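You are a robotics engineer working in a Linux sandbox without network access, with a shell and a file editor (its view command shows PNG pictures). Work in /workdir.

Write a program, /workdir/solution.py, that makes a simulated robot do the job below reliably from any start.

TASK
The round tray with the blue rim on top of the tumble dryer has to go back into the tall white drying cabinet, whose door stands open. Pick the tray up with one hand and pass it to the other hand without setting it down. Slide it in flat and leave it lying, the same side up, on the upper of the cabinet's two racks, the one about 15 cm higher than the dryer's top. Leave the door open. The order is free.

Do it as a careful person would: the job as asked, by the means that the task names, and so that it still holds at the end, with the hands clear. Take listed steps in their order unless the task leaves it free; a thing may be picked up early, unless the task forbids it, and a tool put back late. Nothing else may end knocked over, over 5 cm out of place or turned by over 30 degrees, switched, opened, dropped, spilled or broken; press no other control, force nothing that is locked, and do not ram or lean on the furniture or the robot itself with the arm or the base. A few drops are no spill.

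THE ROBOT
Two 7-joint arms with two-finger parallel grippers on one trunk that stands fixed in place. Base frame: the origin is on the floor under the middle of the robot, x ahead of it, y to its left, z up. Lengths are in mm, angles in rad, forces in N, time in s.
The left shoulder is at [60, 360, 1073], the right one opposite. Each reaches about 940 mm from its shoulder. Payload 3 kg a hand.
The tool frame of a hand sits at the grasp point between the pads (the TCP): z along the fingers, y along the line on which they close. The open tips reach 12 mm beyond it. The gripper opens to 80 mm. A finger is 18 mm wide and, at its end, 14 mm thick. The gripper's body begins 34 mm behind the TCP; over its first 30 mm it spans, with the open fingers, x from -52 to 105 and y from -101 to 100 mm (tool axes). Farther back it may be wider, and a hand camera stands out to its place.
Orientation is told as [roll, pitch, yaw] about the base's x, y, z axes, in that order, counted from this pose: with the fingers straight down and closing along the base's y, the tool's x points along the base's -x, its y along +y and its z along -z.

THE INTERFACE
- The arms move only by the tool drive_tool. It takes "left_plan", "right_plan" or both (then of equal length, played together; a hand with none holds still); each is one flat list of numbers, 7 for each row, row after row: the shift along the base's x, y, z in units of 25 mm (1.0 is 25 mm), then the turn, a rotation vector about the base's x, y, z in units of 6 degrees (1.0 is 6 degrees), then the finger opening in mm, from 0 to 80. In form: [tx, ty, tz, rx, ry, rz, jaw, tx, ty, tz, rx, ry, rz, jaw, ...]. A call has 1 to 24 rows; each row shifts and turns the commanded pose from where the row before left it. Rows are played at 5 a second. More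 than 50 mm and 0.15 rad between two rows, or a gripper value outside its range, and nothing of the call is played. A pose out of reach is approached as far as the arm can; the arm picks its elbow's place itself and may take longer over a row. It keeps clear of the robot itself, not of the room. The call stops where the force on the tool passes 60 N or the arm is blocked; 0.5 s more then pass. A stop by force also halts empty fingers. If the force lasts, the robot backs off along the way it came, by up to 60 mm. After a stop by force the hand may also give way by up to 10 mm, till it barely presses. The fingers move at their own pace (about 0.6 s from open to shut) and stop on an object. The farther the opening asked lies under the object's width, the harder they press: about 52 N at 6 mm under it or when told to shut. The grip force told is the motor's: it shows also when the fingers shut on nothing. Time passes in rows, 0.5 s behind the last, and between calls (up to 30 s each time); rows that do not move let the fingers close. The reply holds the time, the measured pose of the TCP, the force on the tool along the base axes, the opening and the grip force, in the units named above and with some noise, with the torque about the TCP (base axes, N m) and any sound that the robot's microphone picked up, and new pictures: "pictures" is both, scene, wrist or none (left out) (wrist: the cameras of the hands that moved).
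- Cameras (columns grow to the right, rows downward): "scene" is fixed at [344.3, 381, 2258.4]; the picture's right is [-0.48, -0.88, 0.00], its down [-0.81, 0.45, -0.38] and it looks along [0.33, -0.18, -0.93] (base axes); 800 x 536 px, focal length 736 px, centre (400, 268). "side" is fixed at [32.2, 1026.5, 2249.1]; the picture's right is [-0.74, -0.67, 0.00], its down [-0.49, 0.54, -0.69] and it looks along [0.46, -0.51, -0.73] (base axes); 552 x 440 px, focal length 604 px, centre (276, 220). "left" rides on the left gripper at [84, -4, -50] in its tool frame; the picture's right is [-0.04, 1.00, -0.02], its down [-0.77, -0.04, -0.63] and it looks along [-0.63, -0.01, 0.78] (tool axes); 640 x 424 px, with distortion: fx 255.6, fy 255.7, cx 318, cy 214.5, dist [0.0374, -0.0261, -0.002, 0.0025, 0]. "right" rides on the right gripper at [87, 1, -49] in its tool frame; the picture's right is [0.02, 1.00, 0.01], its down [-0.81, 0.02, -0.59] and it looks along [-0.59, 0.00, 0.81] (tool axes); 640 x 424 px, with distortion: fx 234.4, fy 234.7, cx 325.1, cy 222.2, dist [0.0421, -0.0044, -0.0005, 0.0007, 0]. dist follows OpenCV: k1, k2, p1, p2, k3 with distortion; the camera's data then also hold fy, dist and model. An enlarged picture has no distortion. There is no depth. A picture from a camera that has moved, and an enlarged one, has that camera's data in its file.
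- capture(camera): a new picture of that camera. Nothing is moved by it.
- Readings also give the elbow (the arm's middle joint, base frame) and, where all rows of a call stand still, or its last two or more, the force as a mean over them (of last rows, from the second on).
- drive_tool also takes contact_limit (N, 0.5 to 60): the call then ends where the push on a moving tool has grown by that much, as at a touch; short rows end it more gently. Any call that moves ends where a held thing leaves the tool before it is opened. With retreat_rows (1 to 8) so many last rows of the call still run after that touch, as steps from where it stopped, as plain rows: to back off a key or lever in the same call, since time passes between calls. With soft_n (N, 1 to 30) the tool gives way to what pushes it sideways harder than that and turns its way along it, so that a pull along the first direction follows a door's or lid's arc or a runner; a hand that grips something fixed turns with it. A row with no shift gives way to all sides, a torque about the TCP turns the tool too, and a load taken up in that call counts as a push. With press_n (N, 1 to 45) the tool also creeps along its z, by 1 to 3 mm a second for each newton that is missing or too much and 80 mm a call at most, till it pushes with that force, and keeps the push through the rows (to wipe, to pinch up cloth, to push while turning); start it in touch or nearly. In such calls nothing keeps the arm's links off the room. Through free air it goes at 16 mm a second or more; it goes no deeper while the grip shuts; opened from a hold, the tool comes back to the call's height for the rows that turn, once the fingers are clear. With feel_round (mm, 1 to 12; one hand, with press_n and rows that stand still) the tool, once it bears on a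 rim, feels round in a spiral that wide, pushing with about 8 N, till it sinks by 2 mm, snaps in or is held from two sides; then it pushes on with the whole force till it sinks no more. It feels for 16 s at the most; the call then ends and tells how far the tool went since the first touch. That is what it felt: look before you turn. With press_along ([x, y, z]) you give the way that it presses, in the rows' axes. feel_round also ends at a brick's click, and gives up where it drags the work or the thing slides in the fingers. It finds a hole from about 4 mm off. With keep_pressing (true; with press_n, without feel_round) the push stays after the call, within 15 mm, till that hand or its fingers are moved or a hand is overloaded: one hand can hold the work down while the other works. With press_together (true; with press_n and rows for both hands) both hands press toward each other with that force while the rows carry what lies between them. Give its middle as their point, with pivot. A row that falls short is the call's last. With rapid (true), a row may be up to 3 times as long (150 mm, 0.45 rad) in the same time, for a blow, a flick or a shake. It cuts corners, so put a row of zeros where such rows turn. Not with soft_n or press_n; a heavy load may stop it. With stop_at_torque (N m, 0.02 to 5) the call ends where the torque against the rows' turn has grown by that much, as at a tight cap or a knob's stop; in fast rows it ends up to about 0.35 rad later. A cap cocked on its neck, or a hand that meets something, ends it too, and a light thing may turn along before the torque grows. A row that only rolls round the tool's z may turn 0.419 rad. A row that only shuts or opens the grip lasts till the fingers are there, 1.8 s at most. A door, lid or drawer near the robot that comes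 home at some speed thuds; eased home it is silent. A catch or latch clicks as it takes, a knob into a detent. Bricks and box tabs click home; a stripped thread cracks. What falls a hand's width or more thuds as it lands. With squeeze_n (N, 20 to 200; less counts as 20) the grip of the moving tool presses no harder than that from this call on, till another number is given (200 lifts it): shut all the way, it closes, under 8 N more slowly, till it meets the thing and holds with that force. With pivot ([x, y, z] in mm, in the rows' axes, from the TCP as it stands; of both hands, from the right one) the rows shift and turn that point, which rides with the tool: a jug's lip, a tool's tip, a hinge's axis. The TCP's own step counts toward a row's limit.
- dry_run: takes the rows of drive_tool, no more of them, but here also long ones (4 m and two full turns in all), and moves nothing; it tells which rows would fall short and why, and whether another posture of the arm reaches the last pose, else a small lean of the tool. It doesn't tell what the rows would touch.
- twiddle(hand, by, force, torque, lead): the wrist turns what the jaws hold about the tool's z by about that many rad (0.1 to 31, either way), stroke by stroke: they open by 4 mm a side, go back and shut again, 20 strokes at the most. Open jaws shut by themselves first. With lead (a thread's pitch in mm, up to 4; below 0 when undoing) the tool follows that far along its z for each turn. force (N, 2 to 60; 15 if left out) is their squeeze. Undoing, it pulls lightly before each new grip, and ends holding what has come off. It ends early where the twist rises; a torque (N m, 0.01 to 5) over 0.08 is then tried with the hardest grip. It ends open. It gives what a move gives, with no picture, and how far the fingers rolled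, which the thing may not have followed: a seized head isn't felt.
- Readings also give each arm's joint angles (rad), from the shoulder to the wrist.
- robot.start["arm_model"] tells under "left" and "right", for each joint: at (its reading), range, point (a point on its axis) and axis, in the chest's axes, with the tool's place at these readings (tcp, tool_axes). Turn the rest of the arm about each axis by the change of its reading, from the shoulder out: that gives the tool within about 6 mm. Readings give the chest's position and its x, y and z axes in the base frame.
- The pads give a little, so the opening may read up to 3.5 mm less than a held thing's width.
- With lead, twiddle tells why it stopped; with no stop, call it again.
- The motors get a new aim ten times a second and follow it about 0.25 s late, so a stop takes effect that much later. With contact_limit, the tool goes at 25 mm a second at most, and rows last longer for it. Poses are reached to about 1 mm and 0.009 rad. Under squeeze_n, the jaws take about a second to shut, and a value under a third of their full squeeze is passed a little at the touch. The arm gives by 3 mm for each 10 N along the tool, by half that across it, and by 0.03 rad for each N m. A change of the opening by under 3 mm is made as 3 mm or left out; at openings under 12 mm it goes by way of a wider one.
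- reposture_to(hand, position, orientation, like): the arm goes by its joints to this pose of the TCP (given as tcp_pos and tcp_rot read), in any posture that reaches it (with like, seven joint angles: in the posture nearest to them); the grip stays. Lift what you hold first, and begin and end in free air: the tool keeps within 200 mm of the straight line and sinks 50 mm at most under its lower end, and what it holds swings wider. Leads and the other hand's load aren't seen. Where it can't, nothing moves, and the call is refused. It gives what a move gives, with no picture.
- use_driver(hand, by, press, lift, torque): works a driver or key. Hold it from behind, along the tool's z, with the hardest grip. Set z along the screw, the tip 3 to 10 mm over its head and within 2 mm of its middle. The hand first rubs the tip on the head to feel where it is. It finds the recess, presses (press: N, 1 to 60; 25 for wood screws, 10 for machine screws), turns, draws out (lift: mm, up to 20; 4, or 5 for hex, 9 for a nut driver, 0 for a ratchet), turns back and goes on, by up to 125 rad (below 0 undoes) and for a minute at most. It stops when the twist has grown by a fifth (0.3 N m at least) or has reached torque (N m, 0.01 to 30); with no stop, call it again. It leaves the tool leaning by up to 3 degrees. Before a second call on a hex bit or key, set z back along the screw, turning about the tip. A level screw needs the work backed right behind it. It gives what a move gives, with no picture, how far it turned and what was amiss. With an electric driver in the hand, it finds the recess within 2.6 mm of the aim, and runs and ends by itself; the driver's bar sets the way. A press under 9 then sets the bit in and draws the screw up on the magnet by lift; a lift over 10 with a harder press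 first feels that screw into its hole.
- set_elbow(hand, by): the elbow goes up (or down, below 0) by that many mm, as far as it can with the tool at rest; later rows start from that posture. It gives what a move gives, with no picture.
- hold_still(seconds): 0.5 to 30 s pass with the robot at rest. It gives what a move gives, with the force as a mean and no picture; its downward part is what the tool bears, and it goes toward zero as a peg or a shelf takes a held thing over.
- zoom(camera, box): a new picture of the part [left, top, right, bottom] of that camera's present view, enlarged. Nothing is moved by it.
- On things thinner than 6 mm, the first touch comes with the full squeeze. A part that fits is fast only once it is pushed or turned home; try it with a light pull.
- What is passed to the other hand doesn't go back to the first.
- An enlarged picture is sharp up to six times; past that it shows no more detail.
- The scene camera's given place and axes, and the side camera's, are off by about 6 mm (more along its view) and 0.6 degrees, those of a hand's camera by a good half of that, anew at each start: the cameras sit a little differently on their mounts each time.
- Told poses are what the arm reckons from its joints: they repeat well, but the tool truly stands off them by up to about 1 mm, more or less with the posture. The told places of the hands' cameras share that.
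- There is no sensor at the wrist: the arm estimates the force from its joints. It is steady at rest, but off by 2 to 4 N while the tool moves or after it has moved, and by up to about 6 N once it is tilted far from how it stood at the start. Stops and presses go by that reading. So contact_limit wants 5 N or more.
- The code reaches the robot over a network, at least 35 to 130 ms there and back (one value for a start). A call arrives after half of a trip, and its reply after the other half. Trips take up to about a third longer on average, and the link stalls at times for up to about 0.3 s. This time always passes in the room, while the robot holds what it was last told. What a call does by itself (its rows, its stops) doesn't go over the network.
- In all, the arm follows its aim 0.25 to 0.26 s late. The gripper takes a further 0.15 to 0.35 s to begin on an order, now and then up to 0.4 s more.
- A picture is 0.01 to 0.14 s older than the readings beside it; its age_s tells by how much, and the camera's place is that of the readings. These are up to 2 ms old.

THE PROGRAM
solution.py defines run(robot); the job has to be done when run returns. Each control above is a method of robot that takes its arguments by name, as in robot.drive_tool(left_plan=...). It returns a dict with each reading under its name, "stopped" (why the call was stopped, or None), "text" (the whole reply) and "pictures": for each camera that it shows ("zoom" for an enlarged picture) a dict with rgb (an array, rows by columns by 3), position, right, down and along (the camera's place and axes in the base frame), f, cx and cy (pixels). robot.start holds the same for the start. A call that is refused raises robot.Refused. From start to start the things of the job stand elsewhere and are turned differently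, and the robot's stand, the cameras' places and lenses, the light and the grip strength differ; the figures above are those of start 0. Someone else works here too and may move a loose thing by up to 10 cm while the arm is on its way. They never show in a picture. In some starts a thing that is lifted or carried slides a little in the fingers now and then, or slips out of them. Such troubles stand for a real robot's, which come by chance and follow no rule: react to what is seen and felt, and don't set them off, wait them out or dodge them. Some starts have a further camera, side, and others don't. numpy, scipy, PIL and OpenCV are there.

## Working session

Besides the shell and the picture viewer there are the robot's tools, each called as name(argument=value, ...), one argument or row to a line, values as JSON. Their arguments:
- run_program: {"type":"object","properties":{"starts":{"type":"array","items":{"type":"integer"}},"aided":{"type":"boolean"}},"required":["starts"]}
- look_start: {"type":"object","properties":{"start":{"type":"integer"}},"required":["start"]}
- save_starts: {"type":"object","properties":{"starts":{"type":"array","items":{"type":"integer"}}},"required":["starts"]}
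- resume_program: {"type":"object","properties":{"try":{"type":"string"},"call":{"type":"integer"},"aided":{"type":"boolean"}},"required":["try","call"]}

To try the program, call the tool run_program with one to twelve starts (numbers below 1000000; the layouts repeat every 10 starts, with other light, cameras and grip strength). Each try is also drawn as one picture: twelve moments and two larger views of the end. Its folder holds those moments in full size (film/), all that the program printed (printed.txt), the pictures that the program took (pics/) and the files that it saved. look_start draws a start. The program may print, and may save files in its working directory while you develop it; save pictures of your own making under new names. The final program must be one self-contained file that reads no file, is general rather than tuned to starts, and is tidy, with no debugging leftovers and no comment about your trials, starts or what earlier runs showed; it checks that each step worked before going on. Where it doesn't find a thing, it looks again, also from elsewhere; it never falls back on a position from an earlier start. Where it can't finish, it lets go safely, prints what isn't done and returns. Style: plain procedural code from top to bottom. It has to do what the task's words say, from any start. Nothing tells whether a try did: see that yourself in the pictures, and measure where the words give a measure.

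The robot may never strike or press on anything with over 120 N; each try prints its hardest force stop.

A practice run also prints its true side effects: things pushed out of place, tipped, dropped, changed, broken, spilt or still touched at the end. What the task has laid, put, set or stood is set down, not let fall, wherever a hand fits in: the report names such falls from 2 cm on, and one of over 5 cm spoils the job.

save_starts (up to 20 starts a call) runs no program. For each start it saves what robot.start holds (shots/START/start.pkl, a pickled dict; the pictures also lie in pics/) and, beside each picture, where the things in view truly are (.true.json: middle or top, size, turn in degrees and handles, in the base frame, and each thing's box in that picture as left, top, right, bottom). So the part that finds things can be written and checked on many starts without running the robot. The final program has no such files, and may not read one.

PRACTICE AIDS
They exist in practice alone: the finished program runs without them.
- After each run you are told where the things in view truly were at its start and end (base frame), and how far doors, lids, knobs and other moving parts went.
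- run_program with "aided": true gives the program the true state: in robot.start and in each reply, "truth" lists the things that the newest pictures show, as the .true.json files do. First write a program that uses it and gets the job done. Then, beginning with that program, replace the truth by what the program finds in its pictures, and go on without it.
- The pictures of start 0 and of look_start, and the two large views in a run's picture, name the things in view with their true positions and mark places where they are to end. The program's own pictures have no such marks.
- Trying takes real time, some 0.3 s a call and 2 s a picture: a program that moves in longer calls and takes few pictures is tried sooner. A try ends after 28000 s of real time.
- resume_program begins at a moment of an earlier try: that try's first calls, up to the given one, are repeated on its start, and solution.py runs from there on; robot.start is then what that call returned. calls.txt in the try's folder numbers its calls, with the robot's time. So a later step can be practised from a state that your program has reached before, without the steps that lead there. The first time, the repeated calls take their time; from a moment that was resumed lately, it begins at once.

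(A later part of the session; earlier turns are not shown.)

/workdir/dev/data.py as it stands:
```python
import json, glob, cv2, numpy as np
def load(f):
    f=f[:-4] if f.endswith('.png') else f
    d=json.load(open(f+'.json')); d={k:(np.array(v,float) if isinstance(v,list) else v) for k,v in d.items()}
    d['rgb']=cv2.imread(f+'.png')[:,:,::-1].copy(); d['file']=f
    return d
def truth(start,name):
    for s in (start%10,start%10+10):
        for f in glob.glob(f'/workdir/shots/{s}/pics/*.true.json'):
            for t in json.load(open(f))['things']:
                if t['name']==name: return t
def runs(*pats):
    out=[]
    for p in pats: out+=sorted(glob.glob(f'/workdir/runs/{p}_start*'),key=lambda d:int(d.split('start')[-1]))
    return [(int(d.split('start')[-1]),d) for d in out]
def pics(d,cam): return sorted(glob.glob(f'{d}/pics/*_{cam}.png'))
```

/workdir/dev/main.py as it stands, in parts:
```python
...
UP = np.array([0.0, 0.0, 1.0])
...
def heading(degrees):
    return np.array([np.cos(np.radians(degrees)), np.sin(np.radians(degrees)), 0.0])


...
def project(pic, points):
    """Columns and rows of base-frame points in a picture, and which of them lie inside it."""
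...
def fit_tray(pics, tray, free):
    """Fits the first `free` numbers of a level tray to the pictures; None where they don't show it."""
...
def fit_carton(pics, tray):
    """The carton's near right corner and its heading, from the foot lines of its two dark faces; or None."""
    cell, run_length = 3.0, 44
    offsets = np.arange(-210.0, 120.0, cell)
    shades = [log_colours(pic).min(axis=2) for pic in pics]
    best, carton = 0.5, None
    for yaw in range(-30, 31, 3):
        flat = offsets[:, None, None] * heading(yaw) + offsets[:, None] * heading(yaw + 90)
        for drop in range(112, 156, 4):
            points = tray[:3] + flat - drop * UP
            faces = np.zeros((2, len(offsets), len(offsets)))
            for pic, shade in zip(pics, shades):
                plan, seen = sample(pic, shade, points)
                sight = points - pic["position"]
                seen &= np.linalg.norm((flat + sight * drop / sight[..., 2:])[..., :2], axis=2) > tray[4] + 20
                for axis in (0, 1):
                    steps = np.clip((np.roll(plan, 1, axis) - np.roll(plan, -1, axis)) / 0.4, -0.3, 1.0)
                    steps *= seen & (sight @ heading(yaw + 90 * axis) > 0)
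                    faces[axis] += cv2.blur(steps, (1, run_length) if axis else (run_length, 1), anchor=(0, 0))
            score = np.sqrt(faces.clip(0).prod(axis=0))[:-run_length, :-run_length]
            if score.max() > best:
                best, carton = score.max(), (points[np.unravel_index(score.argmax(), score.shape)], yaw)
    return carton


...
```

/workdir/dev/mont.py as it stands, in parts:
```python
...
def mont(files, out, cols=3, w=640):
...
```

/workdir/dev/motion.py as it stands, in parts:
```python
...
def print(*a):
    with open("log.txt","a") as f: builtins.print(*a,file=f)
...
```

```bash
cd /workdir; cut -c1-170 runs/004_start22/log.txt | sed 's/, /,/g'
```

```text
0.0 TEXT ["left joints allow a turn about the tool's z of: [5.411,-2.967]","right joints allow a turn about the tool's z of: [3.491,-5.411]"]
1.8 move True left [400.0,167.2,1289.8] [1.2,0.7,0.0] 80.1 [0.32,-0.5,0.14,2.0,0.07,1.63,0.45] 
1.8 move True right [400.0,-271.2,1289.5] [-0.1,-0.1,0.2] 80.1 [0.12,-0.61,0.09,2.09,0.05,1.66,0.2] 
1.8 TEXT ["right joints allow a turn about the tool's z of: [2.793,-5.061]"]
3.1 move True right [450.3,-260.1,1300.5] [0.0,0.4,-1.3] 80.1 [0.09,-0.56,0.13,2.07,0.02,1.46,0.29] 
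3.1 fit_tray [908.2,-363.3,985.8,114.0,155.0]
3.1 TEXT ["right joints allow a turn about the tool's z of: [3.491,-2.443]"]
6.5 move True right [695.2,-576.0,1126.0] [-0.9,1.2,0.0] 80.1 [-0.08,0.32,-0.35,1.54,0.32,1.23,-1.3] 
6.5 fit_tray [904.3,-362.7,988.1,113.1,154.9]
6.5 fit_carton [[826.3,-452.7,856.1],0]
6.5 survey_tray [[904.3,-362.7,988.1,113.1,154.9],[[826.3,-452.7,856.1],0]]
6.5 TEXT ["left joints allow a turn about the tool's z of: [5.411,-3.491]"]
9.4 move True left [400.5,419.5,1346.3] [1.2,0.0,0.2] 80.1 [0.16,-0.67,-0.19,2.0,-0.15,1.67,0.18] 
9.4 TEXT ["left joints allow a turn about the tool's z of: [5.585,-2.618]"]
11.2 move True left [400.0,300.5,1265.9] [1.1,0.0,2.5] 80.1 [0.14,-0.78,0.07,2.32,-0.08,1.4,0.59] 
11.2 TEXT ["left joints allow a turn about the tool's z of: [4.538,-3.142]"]
13.2 move True left [399.7,450.3,1185.7] [0.4,-0.8,-0.1] 80.1 [0.11,-0.94,-0.3,2.63,-0.28,1.08,0.12] 
13.2 TEXT ["left joints allow a turn about the tool's z of: [4.538,-2.793]"]
14.6 move True left [400.1,419.8,1117.0] [1.7,0.4,0.3] 80.1 [0.06,-0.99,-0.22,2.88,-0.32,0.79,0.27] 
14.6 fit_rack {'edge': [638.7,441.9,992.1],'yaw': 1.5,'width': 605.0}
14.6 grip_heading 26
14.6 TEXT ["right joints allow a turn about the tool's z of: [2.967,-2.618]"]
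25.4 move True right [724.0,-450.1,1099.1] [-0.5,-0.8,3.3] 80.1 [-0.19,0.18,-0.1,2.14,2.22,1.01,-0.93] 
25.4 TEXT ["left joints allow a turn about the tool's z of: [4.014,-1.571]"]
29.2 move True left [400.7,-110.4,1267.7] [-0.2,0.1,1.5] 80.1 [0.55,-0.04,0.42,1.66,-0.09,1.34,0.51] 
29.2 fit_tray [901.8,-360.7,979.4,113.1,154.9]
29.2 fit_tray [902.4,-365.2,986.5,113.1,154.9]
29.2 look_for_tray [902.4,-365.2,986.5,113.1,154.9]
29.2 TEXT ["right joints allow a turn about the tool's z of: [3.142,-2.618]"]
31.4 move True right [722.6,-453.2,982.7] [1.5,-0.5,5.1] 80.1 [-0.22,0.4,-0.1,2.15,2.3,1.18,-1.11] 
31.4 fit_tray [901.6,-360.7,979.4,113.1,154.9]
31.4 stayed True
31.4 TEXT ["right joints allow a turn about the tool's z of: [3.316,-2.967]"]
35.2 move True right [784.4,-422.3,983.2] [-0.6,-1.4,4.7] 80.1 [-0.16,0.52,-0.07,1.94,2.35,1.08,-1.08] 
35.2 fit_tray [903.6,-361.2,978.5,113.1,154.9]
35.2 stayed True
35.2 TEXT ["right joints allow a turn about the tool's z of: [3.316,-2.967]"]
37.9 TEXT ["right joints allow a turn about the tool's z of: [3.316,-2.967]"]
38.8 TEXT ["right joints allow a turn about the tool's z of: [3.142,-2.967]"]
40.8 move True right [784.2,-423.4,1022.8] [1.6,0.0,1.9] 12.0 [-0.16,0.44,-0.07,1.96,2.34,1.03,-1.04] 
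40.8 pick_up True
40.8 TEXT ["left joints allow a turn about the tool's z of: [4.014,-2.618]"]
44.3 move True left [401.1,194.3,1156.1] [2.9,1.6,0.3] 80.1 [0.63,-0.64,-0.69,2.75,1.29,1.3,-0.63] 
44.3 TEXT ["right joints allow a turn about the tool's z of: [3.142,-2.618]"]
49.1 move True right [326.7,-478.5,1039.9] [2.5,-0.6,3.8] 12.0 [-0.66,-0.3,-0.53,2.85,1.08,1.7,-1.01] 
49.1 TEXT ["right joints allow a turn about the tool's z of: [2.967,-2.618]"]
52.8 move True right [400.6,-161.6,1039.9] [0.6,-1.7,3.9] 12.0 [-0.04,-0.18,0.01,2.78,1.55,1.59,-1.02] 
52.8 fit_tray [396.7,-24.0,1044.6,113.1,154.9]
52.8 look_for_tray [396.7,-24.0,1044.6,113.1,154.9]
52.8 TEXT ["left joints allow a turn about the tool's z of: [2.618,-2.967]"]
54.9 move True left [396.7,175.5,1039.4] [1.5,2.8,1.1] 80.1 [0.79,-0.3,-0.86,2.79,1.41,1.41,-1.0] 
54.9 TEXT ["left joints allow a turn about the tool's z of: [2.618,-2.967]"]
58.6 move True left [396.7,108.8,1039.8] [2.0,3.5,1.4] 80.1 [0.9,-0.25,-0.74,2.77,1.63,1.34,-1.04] 
58.6 TEXT ["left joints allow a turn about the tool's z of: [2.618,-2.967]"]
61.4 TEXT ["left joints allow a turn about the tool's z of: [2.618,-2.967]"]
62.3 pass_over True
62.3 TEXT ["right joints allow a turn about the tool's z of: [2.967,-2.618]"]
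64.7 TEXT ["right joints allow a turn about the tool's z of: [2.967,-2.618]"]
65.6 TEXT ["right joints allow a turn about the tool's z of: [2.967,-2.618]"]
67.4 move True right [400.7,-230.1,1039.8] [0.5,-0.1,5.3] 80.1 [-0.15,-0.16,-0.1,2.74,1.35,1.69,-1.02] 
67.4 TEXT ["left joints allow a turn about the tool's z of: [3.665,-2.967]"]
70.1 move True left [367.1,322.1,1039.8] [4.5,2.6,1.8] 12.0 [0.4,-0.52,-1.03,2.89,1.04,1.41,-0.91] 
70.1 TEXT ["left joints allow a turn about the tool's z of: [3.665,-2.967]"]
72.4 move True left [378.7,428.9,1040.1] [5.0,2.1,0.6] 12.0 [0.15,-0.58,-1.08,2.89,1.09,1.28,-0.9] 
72.4 TEXT ["left joints allow a turn about the tool's z of: [2.443,-3.142]"]
74.6 move True left [471.3,458.2,1039.5] [2.5,1.3,-0.8] 12.0 [0.37,-0.5,-1.03,2.83,1.75,1.0,-1.14] 
74.6 TEXT ["left joints allow a turn about the tool's z of: [2.443,-3.142]"]
76.7 move True left [603.0,485.5,1041.0] [1.9,0.7,-0.8] 12.0 [0.66,-0.0,-1.1,2.53,2.28,1.14,-1.13] 
76.7 TEXT ["left joints allow a turn about the tool's z of: [3.142,-3.142]","stopped in row 18 (left hand): the force on the tool changed by as much as was asked; the c
80.8 move False left [603.6,486.0,1006.5] [1.6,1.1,0.2] 12.0 [0.66,0.2,-1.1,2.55,2.37,1.33,-1.1] stopped in row 18 (left hand): the force on the tool changed by
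80.8 TEXT ["left joints allow a turn about the tool's z of: [3.142,-3.142]"]
82.1 move True left [602.6,485.8,1010.1] [3.1,1.3,-0.9] 12.0 [0.67,0.17,-1.12,2.55,2.35,1.29,-1.11] 
82.1 TEXT ["left joints allow a turn about the tool's z of: [3.142,-3.142]","stopped in row 5 (left hand): the force on the tool changed by as much as was asked; the co
83.6 move False left [603.6,485.3,1006.9] [4.3,1.6,-0.6] 12.0 [0.66,0.19,-1.1,2.55,2.36,1.32,-1.1] stopped in row 5 (left hand): the force on the tool changed b
83.6 lower_to_rest True
83.6 TEXT ["left joints allow a turn about the tool's z of: [3.142,-3.142]"]
86.2 TEXT ["left joints allow a turn about the tool's z of: [3.142,-3.142]"]
87.1 TEXT ["left joints allow a turn about the tool's z of: [2.443,-3.316]"]
88.9 move True left [538.7,507.1,1006.3] [5.3,1.7,0.2] 80.1 [0.6,-0.06,-1.19,2.68,2.15,1.24,-1.2] 
88.9 lay_down 1000.9
88.9 TEXT ["left joints allow a turn about the tool's z of: [2.618,-4.712]"]
90.4 move True left [537.9,507.2,1097.2] [3.9,1.6,-1.8] 80.1 [0.46,-0.48,-0.97,2.64,2.02,0.8,-1.13] 
90.4 TEXT ["left joints allow a turn about the tool's z of: [2.618,-4.712]"]
92.6 TEXT ["left joints allow a turn about the tool's z of: [2.618,-4.712]"]
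93.5 TEXT ["left joints allow a turn about the tool's z of: [4.363,-2.967]"]
97.5 move True left [488.4,437.9,1200.2] [1.4,0.7,0.2] 59.9 [-0.14,-0.55,-0.04,2.35,0.02,1.08,-0.16] 
97.5 fit_tray [730.6,445.5,1010.7,113.1,154.9]
97.5 look_for_tray [730.6,445.5,1010.7,113.1,154.9]
97.5 TEXT ["left joints allow a turn about the tool's z of: [4.189,-2.967]"]
99.3 move True left [532.9,442.0,1058.1] [0.1,-0.1,1.6] 59.9 [-0.13,-0.27,-0.05,2.45,0.02,0.78,-0.17] 
99.3 TEXT ["left joints allow a turn about the tool's z of: [4.189,-2.269]"]
101.3 move True left [533.5,442.8,1017.8] [1.1,-0.2,-0.3] 59.9 [-0.13,-0.2,-0.05,2.5,0.03,0.68,-0.19] 
101.3 TEXT ["left joints allow a turn about the tool's z of: [3.665,-2.269]"]
108.6 move True left [697.6,444.2,1017.9] [-0.1,-1.1,-0.5] 59.9 [-0.1,0.25,-0.03,1.93,0.03,0.78,-0.14] 
108.6 TEXT ["left joints allow a turn about the tool's z of: [3.491,-2.269]"]
110.2 move True left [668.2,444.3,1048.0] [2.4,-0.9,0.0] 59.9 [-0.1,0.13,-0.04,2.01,0.03,0.82,-0.14] 
110.2 TEXT ["left joints allow a turn about the tool's z of: [4.363,-2.967]"]
112.3 move True left [488.8,438.0,1200.4] [0.9,1.6,0.1] 59.9 [-0.13,-0.55,-0.06,2.35,0.02,1.08,-0.16] 
112.3 fit_tray [856.7,444.3,1008.7,113.1,154.9]
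112.3 look_for_tray [856.7,444.3,1008.7,113.1,154.9]
112.3 slide_in None
```

View /workdir/runs/004_start27/film.png

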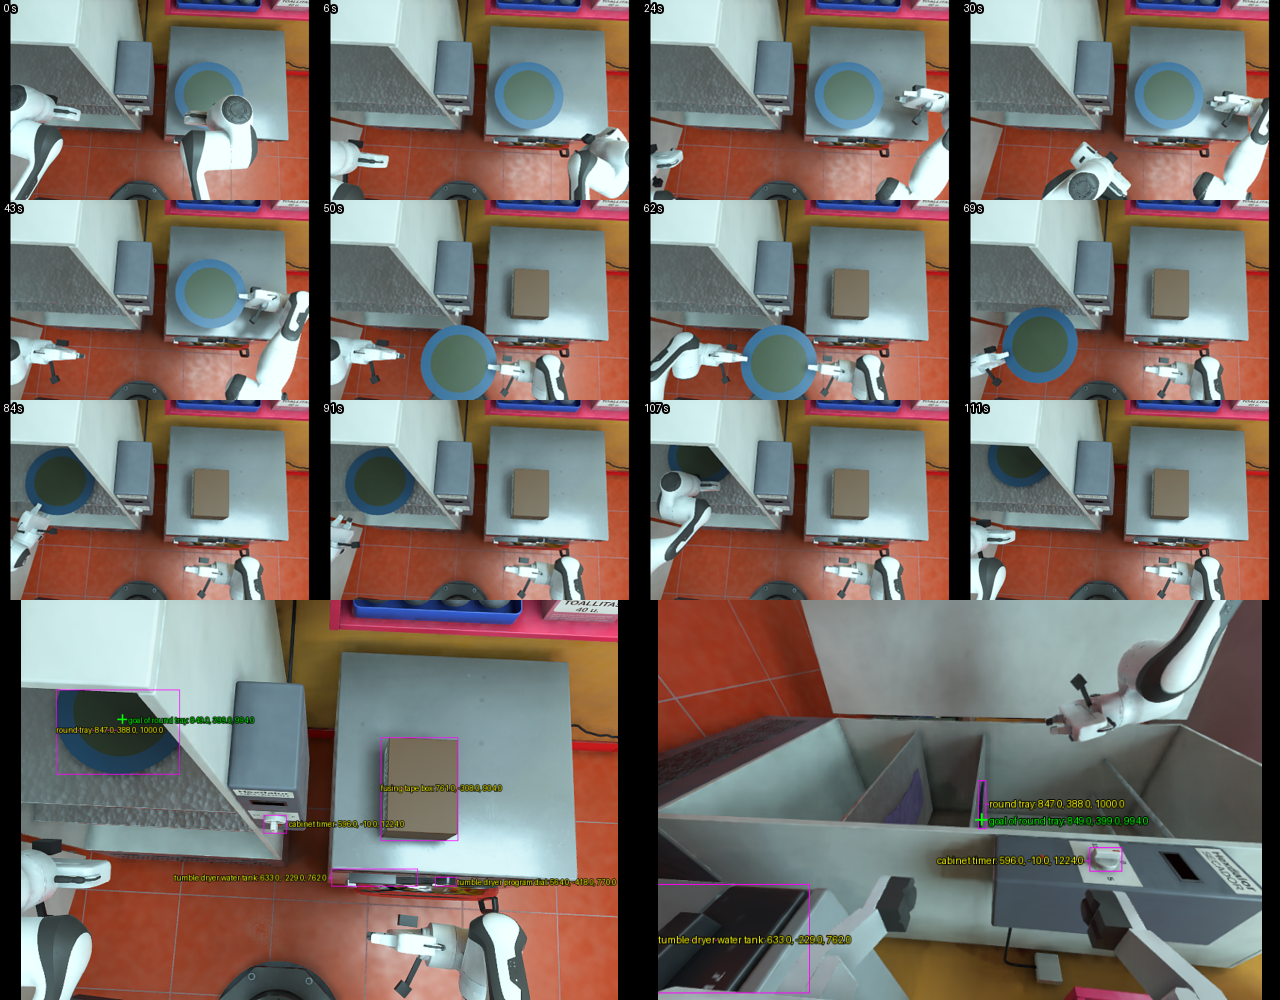

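save_starts(
  starts=[900,902,904,910,912,914,920,922,924,932],
)

```text
shots/900: start.pkl, pics/000_scene.true.json, pics/000_right.true.json, pics/000_left.true.json, pics/000_side.true.json
shots/902: start.pkl, pics/000_scene.true.json, pics/000_right.true.json, pics/000_left.true.json, pics/000_side.true.json
shots/904: start.pkl, pics/000_scene.true.json, pics/000_right.true.json, pics/000_left.true.json
shots/910: start.pkl, pics/000_scene.true.json, pics/000_right.true.json, pics/000_left.true.json
shots/912: start.pkl, pics/000_scene.true.json, pics/000_right.true.json, pics/000_left.true.json
shots/914: start.pkl, pics/000_scene.true.json, pics/000_right.true.json, pics/000_left.true.json, pics/000_side.true.json
shots/920: start.pkl, pics/000_scene.true.json, pics/000_right.true.json, pics/000_left.true.json, pics/000_side.true.json
shots/922: start.pkl, pics/000_scene.true.json, pics/000_right.true.json, pics/000_left.true.json
shots/924: start.pkl, pics/000_scene.true.json, pics/000_right.true.json, pics/000_left.true.json, pics/000_side.true.json
shots/932: start.pkl, pics/000_scene.true.json, pics/000_right.true.json, pics/000_left.true.json
```

```bash
cd /workdir && sed -i 's/for s in (start%10,start%10+10):/for s in [start%10+k for k in (0,10,900,910,920,930)]:/' dev/data.py && python3 - <<'E'
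s=open('/workdir/dev/main.py').read()
s=s.replace("""                    steps = np.clip((np.roll(plan, 1, axis) - np.roll(plan, -1, axis)) / 0.4, -0.3, 1.0)
""","""                    steps = np.roll(plan, 1, axis) - np.roll(plan, -1, axis)
                    steps /= np.abs(steps) + 0.3
""").replace("best, carton = 0.5, None","best, carton = 0.25, None")
open('/workdir/dev/main.py','w').write(s)
E
cat > dev/t3.py <<'E'
import sys,time; sys.path.insert(0,'/workdir/dev')
from data import *; from main import *
np.set_printoptions(suppress=True,linewidth=200,precision=1)
for s,d in runs('002','003','004'):
    t=np.array(truth(s,'round tray')['centre'])+[0,0,6]
    b=truth(s,'fusing tape box') or (s%10==8 and dict(centre=[877,-191,919],yaw=-174))
    R=pics(d,'right'); L=pics(d,'left')
    if len(R)<3: continue
    if b: yaw=(b['yaw']+270)%180-90; k=np.array(b['centre'])-110*heading(yaw)-80*heading(yaw+90)-60*UP
    else: yaw=0; k=t
    A,B,Hh=[load(f) for f in R[1:4]]; W=load(L[5 if '004_' in d else 4]); out=[]
    for q in ([B,W],[A,B,W]):
        sh=fit_tray(q,[*t,114,155],5)
        c=sh is not None and fit_carton(q,sh)
        if not c: out.append('none'); continue
        near=fit_tray([Hh],sh,3)
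        out.append(f"{np.round(sh-[*t,0,0])} near {np.round(near[:3]-t)} box {np.round(c[0]-k)} {c[1]-yaw}")
    print(s,bool(b),' | '.join(out))
E
python3 dev/t3.py | sed 's/\. / /g; s/\.\]/]/g'
```

```text
0 False [ -3   1   1 112 155] near [ 2 -1  5] box [ -93  -77 -123] 0 | [ -0   3  -1 113 155] near [3 1 5] box [ -84  -72 -133] 0
1 True [ -4   1   2 114 154] near [-3 -2  3] box [-182  -30  -14] -25.0 | [ -2   2   1 114 155] near [-3 -2  2] box [-161  -72  -19] -16.0
2 False [  5   3  -1 114 157] near [-2 -2 -0] box [ -61  -86 -137] 6 | [  2   2  -1 113 155] near [-3 -3 -0] box [ -76  -88 -125] 6
3 True [ -8  -4   4 111 149] near [-2 -5  3] box [-183  -38  -16] -24.0 | [ -3  -1   1 112 151] near [-0 -2  2] box [ 15   8 -11] 6.0
4 True [ -7  -2   5 113 154] near [-6 -6  3] box [ 23   9 -15] 5.0 | [ -6  -1   5 113 154] near [-6 -6  3] box [6 6 1] 5.0
5 True [ -8  -1   7 112 151] near [-3 -9  5] box [-7  2  7] -2.0 | [ -1   3   4 114 154] near [-0 -5  3] box [0 6 0] -2.0
6 True [ -2  -3  -4 114 154] near [-5  1  0] box [-0  2 -8] -2.0 | [ -2  -3  -4 114 153] near [-5  0  0] box [  2   5 -12] -2.0
8 True none | none
9 True [ -6   3   2 113 152] near [-2 -3  5] box [-120   57   -2] 2.0 | [ -2   5   0 114 153] near [-0 -1  4] box [-115   55   -4] 5.0
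10 False [  2   1  -0 114 157] near [1 1 1] box [ -97  -80 -120] 0 | [  2  -0   0 114 157] near [1 1 1] box [ -79  -72 -136] 0
11 True [  2   2  -1 114 154] near [ 3 -3 -0] box [-182  -15  -13] -28.0 | [  2   1  -0 113 154] near [ 2 -3  0] box [-157  -73   20] -16.0
12 False [  3  -4   3 114 161] near [ 3 -3 -4] box [ -87  -95 -113] 6 | [  2  -5   3 113 161] near [ 2 -4 -4] box [ -82  -95 -117] 6
22 False [  5   6   1 115 157] near [ 3 -2  1] box [ -64  -75 -151] 0 | [ -0   1   4 113 155] near [-2 -2  3] box [ -63  -77 -148] 0
27 True [ -2  -7   2 110 151] near [ 1 -6  1] box [-2 -5 10] -1.0 | [  0  -4  -0 112 152] near [ 2 -3  0] box [-8 -8 16] -1.0
28 True [ -2  -1   5 115 155] near [-3 -4  1] box [-0 -3  5] 0 | [ -1  -1   5 115 156] near [-3 -4  1] box [ 1 -2  5] 0
29 True [  0  -3   1 113 153] near [-0 -2 -0] box [-127 -112   21] -4.0 | [  0  -2   1 113 152] near [ 0 -2 -0] box [-22   0  -7] 2.0
```

```bash
cd /workdir && python3 - <<'E'
import sys; sys.path.insert(0,'dev')
from data import *; from mont import mont; from main import *
fs=[]
for s,d in ((29,'004'),(22,'004'),(8,'003')):
    d=f'runs/{d}_start{s}'; t=np.array(truth(s,'round tray')['centre'])
    for f in pics(d,'right')[1:4]+[pics(d,'left')[5 if '004' in d else 4]]:
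        p=load(f); u,v,_=project(p,t-[30,0,60]); r=int(min(212,p['f']*230/np.linalg.norm(t-p['position'])))
        im=cv2.getRectSubPix(cv2.imread(f),(2*r,2*r),(float(u),float(v)))
        fs.append(cv2.resize(im[::-1,::-1],(360,360),interpolation=cv2.INTER_CUBIC))
mont(fs,'dev/m1.png',4,360)
E
```

```text
(no output)
```

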